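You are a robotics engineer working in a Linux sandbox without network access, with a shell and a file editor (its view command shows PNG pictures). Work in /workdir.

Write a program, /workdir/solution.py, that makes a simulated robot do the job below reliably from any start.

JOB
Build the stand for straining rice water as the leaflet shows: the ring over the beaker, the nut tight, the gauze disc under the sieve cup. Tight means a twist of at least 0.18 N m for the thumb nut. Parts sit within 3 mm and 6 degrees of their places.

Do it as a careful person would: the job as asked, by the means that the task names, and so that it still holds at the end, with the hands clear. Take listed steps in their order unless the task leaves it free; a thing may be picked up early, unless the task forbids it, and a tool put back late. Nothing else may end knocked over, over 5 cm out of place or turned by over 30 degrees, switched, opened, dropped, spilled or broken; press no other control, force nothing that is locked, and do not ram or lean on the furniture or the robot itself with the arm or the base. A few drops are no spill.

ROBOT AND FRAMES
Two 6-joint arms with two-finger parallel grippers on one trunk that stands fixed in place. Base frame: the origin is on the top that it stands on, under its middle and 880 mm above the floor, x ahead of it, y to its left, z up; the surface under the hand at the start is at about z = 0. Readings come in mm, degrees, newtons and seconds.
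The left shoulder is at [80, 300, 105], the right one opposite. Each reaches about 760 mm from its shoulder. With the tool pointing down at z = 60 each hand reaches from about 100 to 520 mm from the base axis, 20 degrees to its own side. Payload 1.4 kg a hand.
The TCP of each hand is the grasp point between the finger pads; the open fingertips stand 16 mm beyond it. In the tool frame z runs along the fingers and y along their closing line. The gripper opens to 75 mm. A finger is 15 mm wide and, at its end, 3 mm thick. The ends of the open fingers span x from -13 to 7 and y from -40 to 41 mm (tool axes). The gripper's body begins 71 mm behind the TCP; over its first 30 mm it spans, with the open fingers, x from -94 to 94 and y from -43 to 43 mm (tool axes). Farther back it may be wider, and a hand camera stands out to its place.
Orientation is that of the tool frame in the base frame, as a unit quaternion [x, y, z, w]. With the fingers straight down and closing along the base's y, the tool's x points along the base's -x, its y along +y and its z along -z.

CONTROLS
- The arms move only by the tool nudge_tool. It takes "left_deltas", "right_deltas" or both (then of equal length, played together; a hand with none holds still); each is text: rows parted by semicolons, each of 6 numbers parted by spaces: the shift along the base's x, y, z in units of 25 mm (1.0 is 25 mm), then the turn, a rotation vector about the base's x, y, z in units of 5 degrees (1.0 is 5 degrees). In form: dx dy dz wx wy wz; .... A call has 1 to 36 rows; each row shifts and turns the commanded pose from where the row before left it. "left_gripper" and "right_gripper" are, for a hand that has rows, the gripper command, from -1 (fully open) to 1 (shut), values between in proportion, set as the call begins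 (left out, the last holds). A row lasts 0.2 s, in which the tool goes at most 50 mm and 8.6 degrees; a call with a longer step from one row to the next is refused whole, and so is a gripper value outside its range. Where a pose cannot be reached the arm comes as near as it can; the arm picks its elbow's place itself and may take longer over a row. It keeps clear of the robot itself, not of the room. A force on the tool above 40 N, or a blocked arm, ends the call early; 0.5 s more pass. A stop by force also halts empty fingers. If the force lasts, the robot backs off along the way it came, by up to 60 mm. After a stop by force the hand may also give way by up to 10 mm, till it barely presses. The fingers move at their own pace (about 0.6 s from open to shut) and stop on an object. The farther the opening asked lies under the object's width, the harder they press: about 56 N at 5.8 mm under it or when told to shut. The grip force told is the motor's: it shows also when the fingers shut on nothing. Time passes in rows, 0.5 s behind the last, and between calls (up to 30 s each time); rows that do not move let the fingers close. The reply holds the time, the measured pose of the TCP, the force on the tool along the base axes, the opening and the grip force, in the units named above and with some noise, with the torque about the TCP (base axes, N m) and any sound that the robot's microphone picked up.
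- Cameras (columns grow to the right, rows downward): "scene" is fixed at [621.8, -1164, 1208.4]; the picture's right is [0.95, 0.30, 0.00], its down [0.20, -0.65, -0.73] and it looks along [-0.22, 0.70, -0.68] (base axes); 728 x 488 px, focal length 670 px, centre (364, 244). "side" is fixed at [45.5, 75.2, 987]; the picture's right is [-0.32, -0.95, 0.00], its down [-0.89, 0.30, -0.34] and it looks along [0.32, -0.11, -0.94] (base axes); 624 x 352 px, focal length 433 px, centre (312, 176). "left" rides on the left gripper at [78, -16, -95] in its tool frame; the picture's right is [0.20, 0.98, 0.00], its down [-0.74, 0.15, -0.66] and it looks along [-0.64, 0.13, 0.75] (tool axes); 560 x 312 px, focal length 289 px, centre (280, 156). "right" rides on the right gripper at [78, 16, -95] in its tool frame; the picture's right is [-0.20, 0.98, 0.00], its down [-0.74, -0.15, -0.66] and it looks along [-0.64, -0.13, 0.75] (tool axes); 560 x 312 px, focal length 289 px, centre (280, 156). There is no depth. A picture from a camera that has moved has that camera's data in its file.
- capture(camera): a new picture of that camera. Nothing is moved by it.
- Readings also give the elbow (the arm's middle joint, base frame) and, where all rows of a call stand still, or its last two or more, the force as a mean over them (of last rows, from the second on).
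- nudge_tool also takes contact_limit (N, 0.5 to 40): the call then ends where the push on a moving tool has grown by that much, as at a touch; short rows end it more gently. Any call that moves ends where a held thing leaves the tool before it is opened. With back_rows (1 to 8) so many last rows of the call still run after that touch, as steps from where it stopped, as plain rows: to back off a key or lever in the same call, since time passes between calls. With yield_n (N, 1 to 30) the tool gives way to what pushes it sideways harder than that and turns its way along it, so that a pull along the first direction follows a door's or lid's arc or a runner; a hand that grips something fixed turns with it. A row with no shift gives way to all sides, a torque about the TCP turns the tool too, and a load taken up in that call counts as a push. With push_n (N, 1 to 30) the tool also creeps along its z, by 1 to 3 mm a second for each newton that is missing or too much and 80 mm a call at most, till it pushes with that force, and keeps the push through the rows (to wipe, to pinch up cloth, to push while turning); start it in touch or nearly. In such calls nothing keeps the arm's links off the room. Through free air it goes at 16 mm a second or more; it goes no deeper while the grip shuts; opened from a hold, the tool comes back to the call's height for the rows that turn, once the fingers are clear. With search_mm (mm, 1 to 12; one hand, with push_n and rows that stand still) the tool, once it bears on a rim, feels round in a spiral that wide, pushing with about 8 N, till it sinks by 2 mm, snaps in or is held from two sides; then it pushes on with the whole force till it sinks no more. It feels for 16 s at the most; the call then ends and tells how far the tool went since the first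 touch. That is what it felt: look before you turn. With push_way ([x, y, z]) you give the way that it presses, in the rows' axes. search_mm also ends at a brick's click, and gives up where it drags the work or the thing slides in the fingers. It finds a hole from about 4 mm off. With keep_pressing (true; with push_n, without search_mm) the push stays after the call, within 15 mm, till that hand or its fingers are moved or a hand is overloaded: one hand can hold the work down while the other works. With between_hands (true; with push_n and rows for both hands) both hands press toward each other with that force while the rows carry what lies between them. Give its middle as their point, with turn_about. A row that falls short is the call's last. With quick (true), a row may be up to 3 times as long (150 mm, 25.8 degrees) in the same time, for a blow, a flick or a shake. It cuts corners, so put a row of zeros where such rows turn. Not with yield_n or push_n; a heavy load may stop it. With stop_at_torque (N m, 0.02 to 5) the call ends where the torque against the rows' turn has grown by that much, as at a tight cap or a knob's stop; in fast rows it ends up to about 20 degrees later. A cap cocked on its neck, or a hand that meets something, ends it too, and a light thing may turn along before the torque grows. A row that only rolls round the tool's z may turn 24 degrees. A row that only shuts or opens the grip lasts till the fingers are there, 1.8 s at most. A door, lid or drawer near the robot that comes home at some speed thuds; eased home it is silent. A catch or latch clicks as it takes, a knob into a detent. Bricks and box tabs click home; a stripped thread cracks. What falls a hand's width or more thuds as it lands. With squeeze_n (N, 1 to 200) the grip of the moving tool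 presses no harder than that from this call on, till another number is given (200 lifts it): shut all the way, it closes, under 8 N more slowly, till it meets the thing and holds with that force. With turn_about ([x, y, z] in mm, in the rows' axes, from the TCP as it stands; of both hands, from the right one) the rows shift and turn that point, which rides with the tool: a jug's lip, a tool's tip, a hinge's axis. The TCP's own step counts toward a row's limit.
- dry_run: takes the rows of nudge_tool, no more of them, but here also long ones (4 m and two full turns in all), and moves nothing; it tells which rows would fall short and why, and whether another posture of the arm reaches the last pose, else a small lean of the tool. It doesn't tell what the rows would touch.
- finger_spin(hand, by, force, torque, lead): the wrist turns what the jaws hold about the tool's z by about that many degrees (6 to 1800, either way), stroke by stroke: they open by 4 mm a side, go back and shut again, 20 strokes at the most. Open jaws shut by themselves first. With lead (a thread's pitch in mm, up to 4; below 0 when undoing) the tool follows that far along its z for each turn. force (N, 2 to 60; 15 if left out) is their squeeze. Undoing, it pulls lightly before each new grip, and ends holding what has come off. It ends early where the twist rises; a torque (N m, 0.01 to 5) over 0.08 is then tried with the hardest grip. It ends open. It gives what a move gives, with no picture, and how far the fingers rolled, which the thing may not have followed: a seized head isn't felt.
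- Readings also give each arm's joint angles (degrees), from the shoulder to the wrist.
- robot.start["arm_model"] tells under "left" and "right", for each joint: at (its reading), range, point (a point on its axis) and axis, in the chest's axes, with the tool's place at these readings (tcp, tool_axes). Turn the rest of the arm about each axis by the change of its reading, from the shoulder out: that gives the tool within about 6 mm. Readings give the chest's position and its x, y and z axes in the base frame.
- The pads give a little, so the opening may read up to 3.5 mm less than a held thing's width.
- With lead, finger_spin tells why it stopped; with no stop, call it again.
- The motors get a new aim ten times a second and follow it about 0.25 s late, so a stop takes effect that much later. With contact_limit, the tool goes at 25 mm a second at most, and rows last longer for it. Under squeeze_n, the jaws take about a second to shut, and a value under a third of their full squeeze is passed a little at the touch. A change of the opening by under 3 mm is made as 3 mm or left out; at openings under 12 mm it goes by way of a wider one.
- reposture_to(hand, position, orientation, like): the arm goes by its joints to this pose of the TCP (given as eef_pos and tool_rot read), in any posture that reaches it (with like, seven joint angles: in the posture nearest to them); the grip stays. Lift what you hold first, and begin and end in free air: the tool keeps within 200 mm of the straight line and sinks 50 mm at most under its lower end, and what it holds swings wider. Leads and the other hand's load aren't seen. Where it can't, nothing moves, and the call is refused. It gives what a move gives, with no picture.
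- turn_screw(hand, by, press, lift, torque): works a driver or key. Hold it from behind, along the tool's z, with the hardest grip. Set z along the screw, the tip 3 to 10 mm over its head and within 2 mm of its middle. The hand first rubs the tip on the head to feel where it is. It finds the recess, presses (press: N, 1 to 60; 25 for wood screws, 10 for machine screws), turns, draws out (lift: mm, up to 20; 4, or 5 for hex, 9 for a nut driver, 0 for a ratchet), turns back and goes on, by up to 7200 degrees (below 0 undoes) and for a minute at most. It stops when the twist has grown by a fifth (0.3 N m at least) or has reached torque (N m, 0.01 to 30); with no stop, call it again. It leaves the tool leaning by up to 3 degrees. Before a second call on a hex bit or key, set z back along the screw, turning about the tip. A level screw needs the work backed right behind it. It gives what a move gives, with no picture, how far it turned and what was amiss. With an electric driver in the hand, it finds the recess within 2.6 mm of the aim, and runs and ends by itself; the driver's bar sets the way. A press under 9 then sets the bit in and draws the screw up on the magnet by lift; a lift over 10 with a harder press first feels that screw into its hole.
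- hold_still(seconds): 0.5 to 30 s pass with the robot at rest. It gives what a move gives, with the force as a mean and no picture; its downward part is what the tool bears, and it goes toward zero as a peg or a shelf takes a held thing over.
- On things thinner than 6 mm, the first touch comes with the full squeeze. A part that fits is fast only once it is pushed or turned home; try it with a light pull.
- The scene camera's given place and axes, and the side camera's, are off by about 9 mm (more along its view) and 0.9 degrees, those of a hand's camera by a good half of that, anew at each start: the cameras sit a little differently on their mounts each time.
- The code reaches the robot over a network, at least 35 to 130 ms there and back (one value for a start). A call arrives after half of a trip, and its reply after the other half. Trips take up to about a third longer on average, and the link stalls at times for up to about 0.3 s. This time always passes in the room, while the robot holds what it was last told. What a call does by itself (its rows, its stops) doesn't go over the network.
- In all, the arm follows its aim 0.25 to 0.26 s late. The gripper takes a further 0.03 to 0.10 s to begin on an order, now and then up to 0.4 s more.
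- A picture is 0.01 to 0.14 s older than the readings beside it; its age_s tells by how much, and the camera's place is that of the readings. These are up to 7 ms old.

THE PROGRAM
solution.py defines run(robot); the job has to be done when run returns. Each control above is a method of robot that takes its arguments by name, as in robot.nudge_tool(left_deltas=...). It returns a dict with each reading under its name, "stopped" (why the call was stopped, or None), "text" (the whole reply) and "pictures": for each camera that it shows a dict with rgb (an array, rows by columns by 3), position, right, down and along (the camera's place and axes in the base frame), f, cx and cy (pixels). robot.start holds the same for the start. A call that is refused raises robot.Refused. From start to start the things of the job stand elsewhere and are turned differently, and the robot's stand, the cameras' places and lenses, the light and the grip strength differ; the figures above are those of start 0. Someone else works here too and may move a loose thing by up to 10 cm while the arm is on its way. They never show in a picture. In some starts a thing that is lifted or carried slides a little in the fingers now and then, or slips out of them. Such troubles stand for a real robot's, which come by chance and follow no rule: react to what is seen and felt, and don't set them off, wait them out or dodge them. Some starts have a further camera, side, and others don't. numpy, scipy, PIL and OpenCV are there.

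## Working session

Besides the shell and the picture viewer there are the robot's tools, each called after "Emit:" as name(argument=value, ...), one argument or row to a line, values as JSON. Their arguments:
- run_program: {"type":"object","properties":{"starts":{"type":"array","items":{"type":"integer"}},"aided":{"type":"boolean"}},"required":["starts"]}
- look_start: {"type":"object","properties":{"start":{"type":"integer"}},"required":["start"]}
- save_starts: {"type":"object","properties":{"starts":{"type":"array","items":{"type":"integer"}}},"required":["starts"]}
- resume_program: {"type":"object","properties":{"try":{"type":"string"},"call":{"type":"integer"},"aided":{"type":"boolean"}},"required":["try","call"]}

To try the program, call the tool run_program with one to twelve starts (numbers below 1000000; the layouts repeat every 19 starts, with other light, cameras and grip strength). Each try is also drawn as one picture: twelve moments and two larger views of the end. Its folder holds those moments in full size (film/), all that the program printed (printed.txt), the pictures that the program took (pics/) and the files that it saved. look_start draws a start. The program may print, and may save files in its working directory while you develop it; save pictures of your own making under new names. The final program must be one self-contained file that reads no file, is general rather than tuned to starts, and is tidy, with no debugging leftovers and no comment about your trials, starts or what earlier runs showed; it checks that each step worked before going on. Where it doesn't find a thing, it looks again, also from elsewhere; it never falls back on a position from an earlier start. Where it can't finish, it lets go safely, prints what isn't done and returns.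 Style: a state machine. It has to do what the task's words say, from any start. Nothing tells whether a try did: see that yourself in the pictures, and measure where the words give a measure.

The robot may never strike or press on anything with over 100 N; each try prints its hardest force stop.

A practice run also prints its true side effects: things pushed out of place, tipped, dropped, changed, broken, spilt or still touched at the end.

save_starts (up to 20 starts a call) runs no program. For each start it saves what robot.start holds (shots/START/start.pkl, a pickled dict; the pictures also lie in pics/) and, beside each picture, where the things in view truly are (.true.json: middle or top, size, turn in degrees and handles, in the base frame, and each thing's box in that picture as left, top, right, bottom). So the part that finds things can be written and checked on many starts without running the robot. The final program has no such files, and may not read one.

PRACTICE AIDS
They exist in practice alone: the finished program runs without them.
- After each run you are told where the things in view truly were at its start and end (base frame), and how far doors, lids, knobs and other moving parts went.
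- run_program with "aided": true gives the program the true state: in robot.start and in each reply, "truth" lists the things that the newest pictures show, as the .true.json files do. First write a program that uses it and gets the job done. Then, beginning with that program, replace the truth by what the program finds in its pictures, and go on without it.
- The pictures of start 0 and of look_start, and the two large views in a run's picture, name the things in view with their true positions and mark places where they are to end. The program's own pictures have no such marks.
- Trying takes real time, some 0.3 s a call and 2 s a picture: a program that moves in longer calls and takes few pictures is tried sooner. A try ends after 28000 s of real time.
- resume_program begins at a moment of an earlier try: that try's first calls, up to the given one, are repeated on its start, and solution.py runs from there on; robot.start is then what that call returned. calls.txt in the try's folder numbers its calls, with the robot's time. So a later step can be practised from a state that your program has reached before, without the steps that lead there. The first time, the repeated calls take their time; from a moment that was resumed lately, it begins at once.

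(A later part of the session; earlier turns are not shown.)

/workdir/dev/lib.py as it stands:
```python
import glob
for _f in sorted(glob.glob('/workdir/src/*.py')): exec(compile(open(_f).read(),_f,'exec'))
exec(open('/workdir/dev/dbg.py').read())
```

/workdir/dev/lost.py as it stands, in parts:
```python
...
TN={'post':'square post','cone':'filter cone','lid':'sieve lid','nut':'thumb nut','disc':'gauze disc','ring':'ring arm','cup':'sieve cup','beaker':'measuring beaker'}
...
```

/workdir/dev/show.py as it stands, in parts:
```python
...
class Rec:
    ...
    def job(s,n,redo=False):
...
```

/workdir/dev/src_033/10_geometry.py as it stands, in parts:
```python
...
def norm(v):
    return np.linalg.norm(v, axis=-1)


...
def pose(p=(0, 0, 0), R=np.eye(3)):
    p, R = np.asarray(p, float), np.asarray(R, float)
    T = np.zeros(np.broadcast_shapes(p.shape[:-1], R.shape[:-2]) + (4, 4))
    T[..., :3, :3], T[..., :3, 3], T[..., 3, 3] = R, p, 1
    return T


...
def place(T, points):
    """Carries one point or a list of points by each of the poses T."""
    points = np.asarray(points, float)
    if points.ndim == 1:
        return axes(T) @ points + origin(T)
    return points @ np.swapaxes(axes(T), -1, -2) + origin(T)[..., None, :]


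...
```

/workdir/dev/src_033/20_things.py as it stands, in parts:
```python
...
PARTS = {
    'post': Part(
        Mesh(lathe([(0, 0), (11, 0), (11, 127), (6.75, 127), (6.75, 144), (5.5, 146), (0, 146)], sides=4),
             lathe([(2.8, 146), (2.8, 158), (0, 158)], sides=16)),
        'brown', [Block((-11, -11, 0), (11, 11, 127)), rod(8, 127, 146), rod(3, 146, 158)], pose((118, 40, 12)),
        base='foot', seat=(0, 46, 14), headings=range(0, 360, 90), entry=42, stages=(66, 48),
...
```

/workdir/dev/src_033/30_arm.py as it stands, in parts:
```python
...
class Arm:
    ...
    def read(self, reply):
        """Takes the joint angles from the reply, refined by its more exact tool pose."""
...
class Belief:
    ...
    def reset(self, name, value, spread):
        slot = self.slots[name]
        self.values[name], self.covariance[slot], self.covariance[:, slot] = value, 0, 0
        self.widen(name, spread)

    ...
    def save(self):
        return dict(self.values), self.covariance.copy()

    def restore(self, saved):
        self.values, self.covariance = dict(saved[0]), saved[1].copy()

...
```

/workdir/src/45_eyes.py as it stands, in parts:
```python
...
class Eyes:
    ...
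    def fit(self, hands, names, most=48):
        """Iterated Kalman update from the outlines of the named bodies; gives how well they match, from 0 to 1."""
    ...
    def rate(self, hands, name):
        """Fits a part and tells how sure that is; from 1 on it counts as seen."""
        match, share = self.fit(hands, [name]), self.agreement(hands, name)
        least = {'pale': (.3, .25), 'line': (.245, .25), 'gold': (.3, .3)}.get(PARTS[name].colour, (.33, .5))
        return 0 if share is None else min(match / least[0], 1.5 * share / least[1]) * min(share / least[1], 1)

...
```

```bash
cd /workdir; export OMP_NUM_THREADS=1 OPENBLAS_NUM_THREADS=1; sed -n 1,32p dev/show.py; cat > dev/alias.py <<'E'
exec(open("/workdir/dev/lost.py").read().rsplit("if __name__",1)[0])
for run in sys.argv[1:]:
  R=Rec(run)
  for n in [n for n in R.snaps if n['focus']=='beaker' and 'beaker' in n['holders']][:5]:
    j=R.job(n); b=j.belief; b.restore(n['after']); out=[]; keep=b.save()
    if 'beaker' not in b: continue
    c=np.array(n['truth'][TN['beaker']]['centre'])-np.array(n['truth']['strainer parts board']['centre'])*[1,1,0]
    for s in (0,-16,16):
        b.restore(keep); b.reset('beaker',b.values['beaker']@pose(s*Z),[1.5,1,1.5,1.5,1.5,1.5]); r=j.eyes.rate(n['hands'],'beaker')
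        out.append('%d: %.2f m%.2f e%.0f'%(s,r,j.eyes.fit(n['hands'],['beaker']),norm(place(b.pose('beaker'),PARTS['beaker'].mesh.centre)-c)))
    print(run,n['call'],len(n['hands']),*out)
E
python3 dev/alias.py 034_start77 034_start79 034_start80 033_start72 034_start81
```

```text
"""show.py RUN [redo] [zoom=name] CALL...: overlays of the looks that ended at these calls; redo runs the look anew with the present code"""
import sys,os
exec(open('/workdir/dev/lib.py').read())
from PIL import Image
def find(run):
    return run if os.path.isdir(run) else sorted((glob.glob('/workdir/runs/%s'%run) or glob.glob('/workdir/runs/*%s*'%run)))[-1]
class Rec:
    def __init__(s,run):
        s.run=find(run); s.calls,s.snaps=pickle.load(open(s.run+'/calls.pkl','rb')); s.start=s.calls[0][2]
        s.pics=sorted([f for f in glob.glob(s.run+'/pics/*.png') if '/000_' not in f],key=lambda f:int(os.path.basename(f).split('_')[0]))
    def capture(s,camera):
        r=dict(s.calls[s.i][2]); r['pictures']={camera:dict(r['pictures'][camera],rgb=np.array(Image.open(s.pics[s.k]).convert('RGB')))}; s.i+=1; s.k+=1
        return r
    def at(s,call):
        return min(s.snaps,key=lambda n:abs(n['call']+len(n['hands'])-1-call))
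    def job(s,n,redo=False):
        j=Job(s); s.i,s.k=n['call'],n['shot']
        for h in HANDS: vars(j.arms[h]).update(n['arms'][h])
        vars(j.eyes).update({k:__import__('copy').deepcopy(v) for k,v in n['eyes'].items()}); j.belief.holders=dict(n['holders']); j.belief.seen_at=dict(n['seen_at']); j.belief.restore(n['saved'])
        if redo: j.out=j.eyes.look(n['hands'],n['focus'],*n['args'][0],**n['args'][1])
        else:
            for h in n['hands']: j.eyes.capture(h)
            j.belief.restore(n.get('after',n['saved']))
        return j
def overlay(j,h,zoom=None,size=420,dots=True):
    names=[n for n in THINGS if n in j.belief]+list(HANDS); v=j.eyes.views[h]
    pts=[t[1][0] for t in j.eyes.measure([h],names,4 if zoom is None else 3)] if dots else []
    if zoom is None: return paint(v,pts,1.25)
    v.pose=j.belief.camera(h)[0]; px=v.pixels(place(j.belief.pose(zoom),THINGS[zoom].mesh.corners)); px=np.clip(px,0,v.size)
    c=(px.min(0)+px.max(0))/2; r=max(np.ptp(px,axis=0).max()/2+14,36); k=size/(2*r)
    im=cv2.warpAffine((255*(np.clip(v.raw,0,255)/255)**.75).astype(np.uint8),np.array([[k,0,-(c[0]-r)*k],[0,k,-(c[1]-r)*k]]),(size,size),flags=cv2.INTER_CUBIC)
    cols=((0,255,255),(255,0,255),(255,255,0),(0,255,0),(255,0,0))
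034_start77 80 1 0: 1.69 m0.42 e1 -16: 1.34 m0.33 e16 16: 1.31 m0.32 e17
034_start77 85 2 0: 0.98 m0.24 e16 -16: 1.23 m0.30 e1 16: 0.66 m0.19 e32
034_start77 87 1 0: 0.91 m0.22 e18 -16: 1.15 m0.28 e1 16: 0.70 m0.18 e34
034_start77 94 2 0: 1.00 m0.25 e16 -16: 1.30 m0.32 e1 16: 0.74 m0.19 e32
034_start77 108 2 0: 0.94 m0.23 e16 -16: 1.23 m0.30 e1 16: 0.63 m0.18 e32
034_start79 71 1 0: 1.73 m0.43 e1 -16: 1.40 m0.34 e16 16: 1.34 m0.32 e18
034_start79 76 2 0: 1.48 m0.36 e0 -16: 1.05 m0.26 e16 16: 1.14 m0.28 e16
034_start79 79 1 0: 1.56 m0.38 e1 -16: 1.17 m0.29 e16 16: 1.18 m0.29 e17
034_start79 86 2 0: 1.35 m0.33 e1 -16: 0.98 m0.24 e15 16: 1.01 m0.25 e17
034_start79 94 2 0: 1.35 m0.33 e1 -16: 1.07 m0.26 e16 16: 1.01 m0.25 e17
034_start80 119 1 0: 1.50 m0.37 e2 -16: 1.00 m0.25 e16 16: 1.13 m0.28 e17
034_start80 122 1 0: 1.81 m0.44 e1 -16: 1.27 m0.30 e16 16: 1.35 m0.33 e17
034_start80 149 1 0: 2.11 m0.52 e0 -16: 1.77 m0.43 e16 16: 1.59 m0.39 e16
034_start80 154 2 0: 1.81 m0.44 e1 -16: 1.41 m0.35 e16 16: 1.48 m0.36 e17
034_start80 162 2 0: 1.74 m0.43 e1 -16: 1.42 m0.35 e16 16: 1.42 m0.35 e17
033_start72 74 1 0: 1.38 m0.34 e1 -16: 0.92 m0.23 e16 16: 1.11 m0.27 e16
033_start72 77 1 0: 1.80 m0.44 e1 -16: 1.25 m0.31 e16 16: 1.36 m0.34 e17
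033_start72 109 1 0: 0.00 m0.28 e2 -16: 0.00 m0.18 e17 16: 0.00 m0.11 e15
033_start72 115 2 0: 0.76 m0.31 e1 -16: 0.37 m0.22 e16 16: 0.36 m0.18 e17
033_start72 124 2 0: 0.73 m0.30 e0 -16: 0.43 m0.20 e16 16: 0.29 m0.15 e16
034_start81 77 1 0: 1.65 m0.40 e1 -16: 1.30 m0.32 e16 16: 1.32 m0.32 e17
034_start81 82 2 0: 1.37 m0.34 e0 -16: 0.99 m0.24 e16 16: 1.03 m0.25 e16
034_start81 90 2 0: 1.30 m0.32 e1 -16: 0.96 m0.24 e16 16: 1.02 m0.25 e16
034_start81 97 2 0: 1.30 m0.32 e0 -16: 1.04 m0.26 e16 16: 1.02 m0.25 e16
```

```bash
cd /workdir && ls && wc -l src/* && cat src/45_eyes*
```

```text
L
S
build.py
dev
pics
runs
shots
solution.py
src
start0
tools_sum.py
v
   232 src/10_geometry.py
   260 src/20_things.py
   240 src/30_arm.py
   180 src/40_view.py
   424 src/45_eyes.py
   311 src/50_plan.py
   229 src/60_move.py
   572 src/70_job.py
  2448 total


def foremost(found, count):
    """The poses with the best scores, from pairs of both."""
    found = sorted(found, key=lambda guess: -guess[0])
    return [T for score, T in found[:count] if score > max(.1, found[0][0] / 2)]


class Eyes:
    """Takes pictures with the hand cameras and brings the belief into line with them."""

    def __init__(self, robot, arms, belief):
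        self.robot, self.arms, self.belief = robot, arms, belief
        self.gains = {hand: np.ones(3) for hand in HANDS}
        self.views = {}
        self.loose = set(PARTS)
        self.strayed = False    # whether a loose part has gone since the last search of the board

    def capture(self, hand):
        view = View(self.robot.capture(camera=hand)['pictures'][hand], self.gains[hand])
        self.belief.drift(hand)
        self.views[hand] = view
        return view

    def view(self, camera):
        """A hand's newest picture, with the camera's place as it is now believed; or a picture that was kept."""
        if isinstance(camera, View):
            return camera
        view = self.views[camera]
        view.pose, view.sensitivity = self.belief.camera(camera)
        return view

    def keep(self, hand):
        """A hand's newest picture, for use after the hand has moved on."""
        view = copy.copy(self.view(hand))
        view.sensitivity, view.screens = 0, self.meshes()[hand]
        return view

    def bodies(self, *without, clear=False):
        return [body for name, bodies in self.meshes(clear).items() if name not in without for body in bodies]

    def meshes(self, clear=False):
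        """All that hides other things, by name, with its pose; if asked, also what only veils them."""
        found = {name: [(thing.mesh, self.belief.pose(name))] for name, thing in THINGS.items()
                 if name in self.belief and (clear or thing.lines is None)}
        for hand, arm in self.arms.items():
            tool = self.belief.pose(hand)
            found[hand] = [(finger_mesh(round(arm.width)), tool), (PALM, tool)]
        return found

    def measure(self, hands, names, spacing):
        """For each camera and body: outline points, and their sensitivity to the belief's variables."""
        meshes, bodies, traces = self.meshes(), self.bodies(), []
        for view in map(self.view, hands):
            for name in names:
                T, body = self.belief.body(name)
                thing = THINGS.get(name) or Thing(meshes[name][0][0], 'dark', [])
                if not view.may_show(thing.mesh, T):
                    continue
                eye = place(inverse(T), origin(view.pose))
                edges = [(*thing.mesh.outline(eye), thing.colour if thing.lines is None else 'clear')]
                if thing.lines is not None:
                    starts, ends = thing.lines[:, thing.facing(eye)]
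                    edges.append((starts, ends, np.zeros(len(starts), bool), thing.colour))
                span = thing.mesh.radius * view.focal / norm(thing.mesh.centre - eye)
                for starts, ends, outer, colour in edges:
                    step = spacing * np.clip(span / 50, .5, 1.5) * (1.5 if colour == 'clear' else 1)
                    points, pixels, normals, outer = view.trace(place(T, starts), place(T, ends), outer, bodies, step)
                    if len(points):
                        slopes = view.slopes(points, normals) @ (body - view.sensitivity)
                        traces.append((view, (pixels, normals, outer, colour), slopes))
        return traces

    def fit(self, hands, names, most=48):
        """Iterated Kalman update from the outlines of the named bodies; gives how well they match, from 0 to 1."""
        belief = self.belief
        spreads, directions = np.linalg.eigh(belief.covariance)
        root = directions * np.sqrt(np.maximum(spreads, 0))
        total, reach, rounds = np.zeros(belief.size), None, 2
        while rounds:
            traces = self.measure(hands, names, 4 if reach and reach < 10 else 7)
            if sum(len(slopes) for _, _, slopes in traces) < 8:
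                return 0
            slopes = np.vstack([slopes for _, _, slopes in traces]) @ root
            reach = reach or int(np.clip(3.5 * np.percentile(norm(slopes), 90), 4, most))
            offsets, weights = map(np.vstack, zip(*[view.matches(*trace, reach) for view, trace, _ in traces]))
            strengths, basis = np.linalg.eigh(slopes.T @ slopes)
            basis = basis[:, strengths > min(.1, strengths[-1] / 2)]
            scales = np.maximum(reach * np.array([.27, .18, .13, .09, .06]), .8)
            step, information = robust_fit(slopes @ basis, offsets, weights, -total @ basis,
                                           1 if reach <= 4 else min(reach ** 2 // 5 + 5, 300), scales)
            total += basis @ step
            belief.shift(root @ basis @ step)
            rounds -= reach <= 4
            reach = max(reach // 3, 4)
        shrink = root @ basis
        belief.covariance = belief.covariance - shrink @ (np.eye(len(step)) - np.linalg.inv(information)) @ shrink.T
        misses = offsets - (slopes @ basis @ step)[:, None]
        return (weights * np.exp(-.5 * misses ** 2)).max(1).mean()

    def agreement(self, hands, name, least=.2):
        """Share of the visible surface of a part that shows its colour; None where too little of it is in view."""
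        part, T = PARTS[name], self.belief.pose(name)
        points = place(T, part.mesh.samples if part.lines is None else part.lines[0])
        others, shares = self.bodies(name, clear=True), []
        for view in map(self.view, hands):
            pixels, tint = view.pixels(points), view.tint(part.colour)
            visible = view.holds(pixels) & (view.depths(others, pixels) > view.local(points)[:, 2] - 1)
            share = view.sample(tint, pixels[None])[0]
            if part.colour == 'pale' and name not in self.belief.holders and T[2, 3] < 100:
                visible &= ~view.against_surroundings(pixels)
            if part.lines is not None:
                visible &= part.facing(place(inverse(T), origin(view.pose)), 0)
                share -= view.sample(tint, view.pixels(points + np.outer([-5, 5], T[:3, 2])[:, None])).mean(0)
            shares += list(share[visible])
        return np.mean(shares) if len(shares) > least * len(points) / (1 if part.lines is None else 2) else None

    def set_balance(self, hand):
        """Takes out the camera's colour cast, by the colour of the board."""
        view, points = self.view(hand), grid(range(-140, 141, 10), range(-200, 201, 10), [BOARD_TOP])
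        pixels = view.pixels(points)
        free = view.holds(pixels) & (view.depths(self.bodies(), pixels) > view.local(points)[:, 2] - 1)
        if free.sum() > 100:
            colours = view.sample(view.raw, pixels[None])[0][free] + 1
            self.gains[hand] = np.clip(BOARD_COLOUR / np.median(colours / colours[:, 1:2], 0), .8, 1.25)
            view.balance(self.gains[hand])

    def find_fingers(self, hand):
        """Finds how a camera sits on its hand, from the open fingers in its first and in its newest picture."""
        belief, views = self.belief, [View(self.robot.start['pictures'][hand]), self.views[hand]]
        before, fits = belief.save(), []
        for shift, order in itertools.product(grid((-8, 0, 8), (-4, 0, 4), (-10, 0, 10)), (views[::-1], views)):
            belief.restore(before)
            belief.values[hand, 'mount'] = pose(shift) @ belief.values[hand, 'mount']
            match = -norm(shift) / 300
            for view in order:
                self.views[hand] = view
                match += self.fit([hand], [hand])
            fits.append((match, belief.save()))
        belief.restore(max(fits, key=lambda fit: fit[0])[1])

    def find_board(self, hand, reach):
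        """Finds the board in a camera's newest picture, so far from where it is expected, first by its colours."""
        view, belief = self.views[hand], self.belief
        before, expected = belief.save(), origin(inverse(belief.values['base']))
        belief.reset('base', pose(), np.zeros(6))
        view.pose = belief.camera(hand)[0]
        shifts = np.arange(-reach, reach + 1, 12)
        boards = grid(shifts, shifts, [0], range(-10, 11, 5))
        boards = yawed(boards[:, 3], boards[:, :3] + expected)
        patches = [('slate', .5, grid((-135, -70, 70, 135), (-195, -90, 90, 195), [BOARD_TOP])),
                   ('slate', -.5, grid((-175, 175), (-140, 0, 140), [0])),
                   ('crimson', 1, place(FIXTURES['foot'].home, FIXTURES['foot'].mesh.samples[:32])),
                   ('green', .5, place(PARTS['cone'].home, PARTS['cone'].mesh.samples[:16])),
                   ('brown', .3, place(PARTS['post'].home, PARTS['post'].mesh.samples[:16]))]
        scores, fits = 0, []
        for colour, weight, points in patches:
            pixels = view.pixels(place(boards, points))
            scores += weight * (view.sample(view.tint(colour), pixels) * view.holds(pixels)).mean(1)
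        landmarks = [name for name, thing in THINGS.items() if thing.home is not None]
        for _ in range(6):
            board = boards[np.argmax(scores)]
            scores[norm(origin(boards) - origin(board)) < reach / 4] = -1
            belief.reset('base', inverse(board), [20, 20, 2, .1, .1, 3])
            with belief.supposing({name: PARTS[name].home for name in landmarks if name in PARTS}):
                self.fit([hand], landmarks, 60)
                self.set_balance(hand)
                fits.append((self.fit([hand], landmarks), belief.camera(hand)[0], self.gains[hand]))
            belief.restore(before)
        match, camera, self.gains[hand] = max(fits, key=lambda fit: fit[0])
        view.balance(self.gains[hand])
        if match < .35:
            return False
        belief.observe(hand, camera)
        self.fit([hand], list(FIXTURES))
        return True

    def colour_maps(self, hands, name):
        """For each picture: where it shows a part's colour that no other thing explains, and the others' depths."""
        part, maps = PARTS[name], []
        unlike = [other for other, thing in THINGS.items() if thing.colour != part.colour]
        for view in map(self.view, hands):
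            explained = np.float32(view.depth_map(self.bodies(name, *unlike)) < FAR)
            tint = view.tint(part.colour) * (1 - cv2.dilate(explained, np.ones((5, 5))))
            if part.lines is not None:
                tint = cv2.GaussianBlur(cv2.dilate(tint, np.ones((3, 3))), (0, 0), 1)
            telling = 1 - view.coarse_map(view.against_surroundings) * (part.colour == 'pale')
            maps.append((view, tint * telling, view.depth_map(self.bodies(name, 'board')) * telling))
        return maps

    @staticmethod
    def likely_spots(maps, part, near):
        """The spots on the top, the board and the foot near which a part's colour shows."""
        spots = grid(np.arange(-300, 192, 4), np.arange(-280, 300, 4), [0])
        spots = spots if near is None else spots[norm(spots[:, :2] - near[:2]) < 130]
        spots[:, 2] = BOARD_TOP * over_board(spots)
        spots[FIXTURES['foot'].bulk[0].distance(place(inverse(FIXTURES['foot'].home), spots)) <= 0, 2] += 14
        spots = spots[FIXTURES['holder'].bulk[0].distance(spots - origin(FIXTURES['holder'].home)) > 3]
        likely, middle = np.zeros(len(spots), bool), part.mesh.centre[2]
        for (view, tint, _), level in itertools.product(maps, (min(middle, 20), 1.6 * middle)):
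            pixels, haze = view.pixels(spots + level * Z), cv2.blur(tint, (int(part.mesh.radius),) * 2)
            likely |= view.holds(pixels, -15) & (view.sample(haze, pixels[None])[0] > .06)
        return spots[likely]

    def relief(self, name):
        """Gives a function that tells how high the other things stand under points, leaving out what overhangs."""
        bodies = self.bodies(name, *HANDS, clear=True)
        quads = np.vstack([place(T, mesh.corners)[mesh.quads] for mesh, T in bodies if T[2, 3] < 80])
        heights = np.zeros((400, 400), np.float32)
        for quad in quads[np.argsort(quads[..., 2].mean(1))]:
            cv2.fillConvexPoly(heights, np.int32(quad[:, 1::-1] / 2 + 200), quad[:, 2].mean())
        return lambda points: heights[tuple(np.moveaxis(np.int32(points[..., :2] / 2 + 200).clip(0, 399), -1, 0))]

    def standing_out(self, maps, part, T, spots):
        """How much more a part's colour shows on it than round it, for a pose that is shifted to each of the spots."""
        inner, ways = place(T, part.mesh.samples[:48] if part.lines is None else part.lines[0][::3]), unit(circle(1, 0))
        halo = ways * ((place(T, part.mesh.corners) @ ways.T).max(0) + 9)[:, None] + Z * inner[:, 2].mean()
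        return self.coverage(maps, spots, inner) - .6 * self.coverage(maps, spots, halo)

    def guesses(self, hands, name, near):
        """For each way that a loose part can lie, the poses at which its colour is best matched."""
        part, maps, guesses = PARTS[name], self.colour_maps(hands, name), []
        spots = self.likely_spots(maps, part, near)
        for lies in map(part.lies, part.rests) if len(spots) else ():
            found = []
            for T in lies:
                scores = self.standing_out(maps, part, T, spots)
                for _ in range(1 if len(lies) > 1 else 4):
                    best = np.argmax(scores)
                    found.append((scores[best], pose(spots[best]) @ T))
                    scores[norm(spots - spots[best]) < (25 if part.lines is None else 7)] = -1
            guesses += foremost(found, 4 if part.mesh.radius > 30 else 24)
        return guesses

    def tumbles(self, hands, name, near):
        """For each rest, the best matched poses in which a fallen part leans from it or lies on other things."""
        part, maps, guesses = PARTS[name], self.colour_maps(hands, name), []
        spots, ground = self.likely_spots(maps, part, near)[::3] * [1, 1, 0], self.relief(name)

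        def best(T, spots):
            points = place(T, part.mesh.samples)
            spots = spots + (ground(spots[:, None] + points) - points[:, 2]).max(1)[:, None] * Z
            scores = self.standing_out(maps, part, T, spots)
            return scores.max(), spots[np.argmax(scores)], T

        for rest in (*part.rests, *part.upsets) if len(spots) else ():
            found = []
            for top in sorted((best(T, spots) for T in part.leanings(rest)), key=lambda guess: -guess[0])[:12]:
                for size in (12, 6):
                    steps = top[1] * [1, 1, 0] + size * grid((-.6, -.3, 0, .3, .6), (-.6, -.3, 0, .3, .6), [0])
                    leans = part.grounded(turn(size * np.vstack([np.eye(3), -np.eye(3), 0 * Z])) @ axes(top[2]))
                    top = max((best(T, steps) for T in leans), key=lambda guess: guess[0])
                found.append((top[0], pose(top[1]) @ top[2]))
            guesses += foremost(found, 8)
        return guesses

    @staticmethod
    def coverage(maps, spots, points):
        hits, seen = 0, len(points) / 4
        points = spots[:, None] + points
        for view, tint, depth in maps:
            pixels = view.pixels(points)
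            visible = view.holds(pixels) & (view.sample(depth, pixels) > view.local(points)[..., 2] - 10)
            hits, seen = hits + (view.sample(tint, pixels) * visible).sum(1), seen + visible.sum(1)
        return hits / seen

    def rate(self, hands, name):
        """Fits a part and tells how sure that is; from 1 on it counts as seen."""
        match, share = self.fit(hands, [name]), self.agreement(hands, name)
        least = {'pale': (.3, .25), 'line': (.245, .25), 'gold': (.3, .3)}.get(PARTS[name].colour, (.33, .5))
        return 0 if share is None else min(match / least[0], 1.5 * share / least[1]) * min(share / least[1], 1)

    def afloat(self, name):
        """Whether nothing would bear a part that lay as it is believed to."""
        points = place(self.belief.pose(name), PARTS[name].mesh.corners)
        gaps = [solid.distance(place(inverse(self.belief.pose(other)), points)).min()
                for other, thing in THINGS.items() if other != name and other in self.belief for solid in thing.bulk]
        return name not in self.belief.holders and min(points[:, 2].min(), *gaps) > 5

    def adopt(self, hands, name, trials, least=1):
        """Tries poses for a part, each with a spread and a favour; of those that fit it keeps what explains most."""
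        belief, top = self.belief, 0
        before = best = belief.save()
        for T, spread, favour in trials:
            belief.restore(before)
            belief.reset(name, T, spread)
            rating = self.rate(hands, name)
            if rating > max(least / favour, min(least, 1)):
                length = sum(len(slopes) for _, _, slopes in self.measure(hands, [name], 4))
                score = rating * length ** .6 * favour * (1 if tilt(T) < 45 else .87) * (1 - .3 * self.afloat(name))
                if score > top:
                    top, best = score, belief.save()
        belief.restore(best)
        return best is not before

    def search(self, hands, name, near=None, hints=(), least=1, leaning=False):
        """Looks for a part all over the pictures, or near a point; if asked, also leaning on something.

        Hints are poses to try as well, the likeliest first.
        """
        part = PARTS[name]
        trials = [(T, [3, 3, 6, 6, 6, 8], 1.1) for T in hints[:1]] + [(T, [5, 5, 5, 7, 7, 8], .95) for T in hints[1:]]
        trials += [(part.home, [1.5, 1.5, .5, 1, 1, 3], 1.3)] * (part.home is not None)
        for rank, T in enumerate(self.guesses(hands, name, near)):
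            trials.append((T, [4, 4, .4, .4, .4, 8], 1))
            if hints and rank < 3:
                trials.append((raised(T, 4), [4, 4, 4, 12, 12, 8], .8))
            middle = place(T, part.mesh.centre)
            if tilt(T) < 45 and over_board(middle, part.mesh.radius) and not over_board(middle, -15):
                outward = np.sign(middle) * np.eye(3)[np.argmax(abs(middle[:2]) - BOARD_HALF)]
                overhanging = pose((*origin(T)[:2], BOARD_TOP), turn(15 * np.cross(Z, outward)) @ axes(T))
                trials.append((overhanging, [6, 6, 5, 8, 8, 8], .9))
        if leaning:
            trials += [(T, [6, 6, 6, 9, 9, 9], .92) for T in self.tumbles(hands, name, near)]
        found = self.adopt(hands, name, trials, least)
        if found and leaning:
            self.adopt(hands, name, part.lookalikes(self.belief.pose(name)), least)
        if found:
            self.belief.values[name] = part.rolled(self.belief.values[name])
        if found and name == 'cup':
            self.find_handle(hands)
        return found

    def doubt(self, hands, name):
        """Tries whether a part is better explained by lying in another way."""
        before, T = self.belief.save(), self.belief.pose(name)
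        self.search(hands, name, origin(T), [T, PARTS[name].turned(T, 180 * Y)], 1.25)
        if tilt(inverse(T) @ self.belief.pose(name)) < 10:
            self.belief.restore(before)

    def handle_areas(self, hands, angles):
        """For each turn of the cup, how much more yellow than other colours its handle would cover, in square mm."""
        T, areas = self.belief.pose('cup'), np.zeros(len(angles))
        handles = place(T @ yawed(angles), CUP_HANDLE.reshape(-1, 3))
        for view in map(self.view, hands):
            body = cv2.dilate(np.float32(view.depth_map([(CUP_BODY, T)]) < FAR), np.ones((5, 5)))
            votes = (2 * view.tint('yellow') - 1) * (1 - body)
            others = cv2.erode(view.depth_map(self.bodies('cup', *FIXTURES)), np.ones((5, 5)))
            for i, (pixels, depths) in enumerate(zip(view.pixels(handles), view.local(handles)[..., 2])):
                if depths.min() > 20:
                    outline = cv2.convexHull(np.int32(pixels * 16))
                    covered = cv2.fillConvexPoly(np.zeros(votes.shape, np.uint8), outline, 1, shift=4) > 0
                    areas[i] += votes[covered & (others > depths.max())].sum() * (depths.mean() / view.focal) ** 2
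        return areas

    def find_handle(self, hands):
        """Turns the cup's model to where its handle is; a small turn has to suit both the colour and the outline."""
        belief, angles = self.belief, wrap(np.arange(0, 360, 1.5))
        areas = self.handle_areas(hands, angles)
        gains = areas - areas[0] - np.where(abs(angles) < 15, 25, 350)
        if gains.max() > 0:
            before, angle = belief.save(), angles[np.argmax(gains)]
            needed = 1.03 * self.fit(hands, ['cup']) if abs(angle) < 15 else 0
            belief.restore(before)
            belief.values['cup'] = belief.values['cup'] @ yawed(angle)
            belief.widen('cup', 2 * np.r_[0, 0, 0, belief.values['cup'][:3, 2]])
            if self.fit(hands, ['cup']) < needed:
                belief.restore(before)

    def track(self, hands, name, spreads):
        """Follows a known part, trying ever wider spreads; the belief changes only where it is seen."""
        belief, top = self.belief, .75
        before = best = belief.save()
        for spread in spreads:
            belief.restore(before)
            belief.widen(name, spread)
            rating = self.rate(hands, name)
            if rating > top:
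                top, best = rating * 1.15, belief.save()
            if rating > 1.3:
                break
        belief.restore(best)
        return best is not before

    def follow(self, hands, name):
        """Finds a known part again: near where it was, or else farther off or swung round between the pads."""
        if name not in self.belief.holders:
            return (self.track(hands, name, ([.7, .7, .2, .3, .3, 1], [3, 3, 2, 3, 3, 5]))
                    or self.search(hands, name, origin(self.belief.pose(name))))
        swings = pose(10 * Z, turn(np.outer([-45, -30, -15, 15, 30, 45], Y))) @ pose(-10 * Z)
        return (self.track(hands, name, ([.4, .4, .4, .7, .7, .7], [3, 1, 3, 3, 8, 3], [8, 2, 8, 6, 20, 6]))
                or self.adopt(hands, name, [(T, [6, 2, 6, 4, 8, 4], 1) for T in swings @ self.belief.values[name]]))

    def register(self, hand):
        """Fits a camera to all that stands free; where that goes badly, it tries with more doubt of the arm."""
        belief = self.belief
        names = [name for name in THINGS if name in belief and name not in belief.holders]
        before = belief.save()
        match = self.fit([hand], names)
        if match < .4:
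            first = belief.save()
            belief.restore(before)
            belief.widen((hand, 'offset'), [.7, .5, .7, 1, 1, 1])
            if self.fit([hand], names, 60) < max(match + .1, .33):
                belief.restore(first)

    def confirm(self, hands, name):
        """Looks for a loose part that doesn't show where it lay, and forgets it if it is plainly gone."""
        share, least, T = self.agreement(hands, name, .4), PARTS[name].showing, self.belief.pose(name)
        if share is None or share > least or self.search(hands, name, origin(T), [T], 1.4):
            return
        if share < least / 2 and self.agreement(hands, name, .6) is not None:
            self.belief.forget(name)
            self.strayed = True

    def look(self, hands, focus=None):
        """Takes pictures and updates the cameras and the parts.

        Tells whether the part in focus is seen, or None if its place is hidden.
        """
        belief = self.belief
        free = [name for name in PARTS if name in belief and name in self.loose and name not in belief.holders]
        for name in free:
            belief.widen(name, [.2, .2, .05, .05, .05, .3])
        for hand in hands:
            self.capture(hand)
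            self.register(hand)
        for name in free:
            if name != focus:
                self.confirm(hands, name)
        seen = self.follow(hands, focus) if focus in belief and self.agreement(hands, focus) is not None else None
        if 'cup' in belief and (self.agreement(hands, 'cup') or 0) > .5:
            self.find_handle(hands)
        return seen
```

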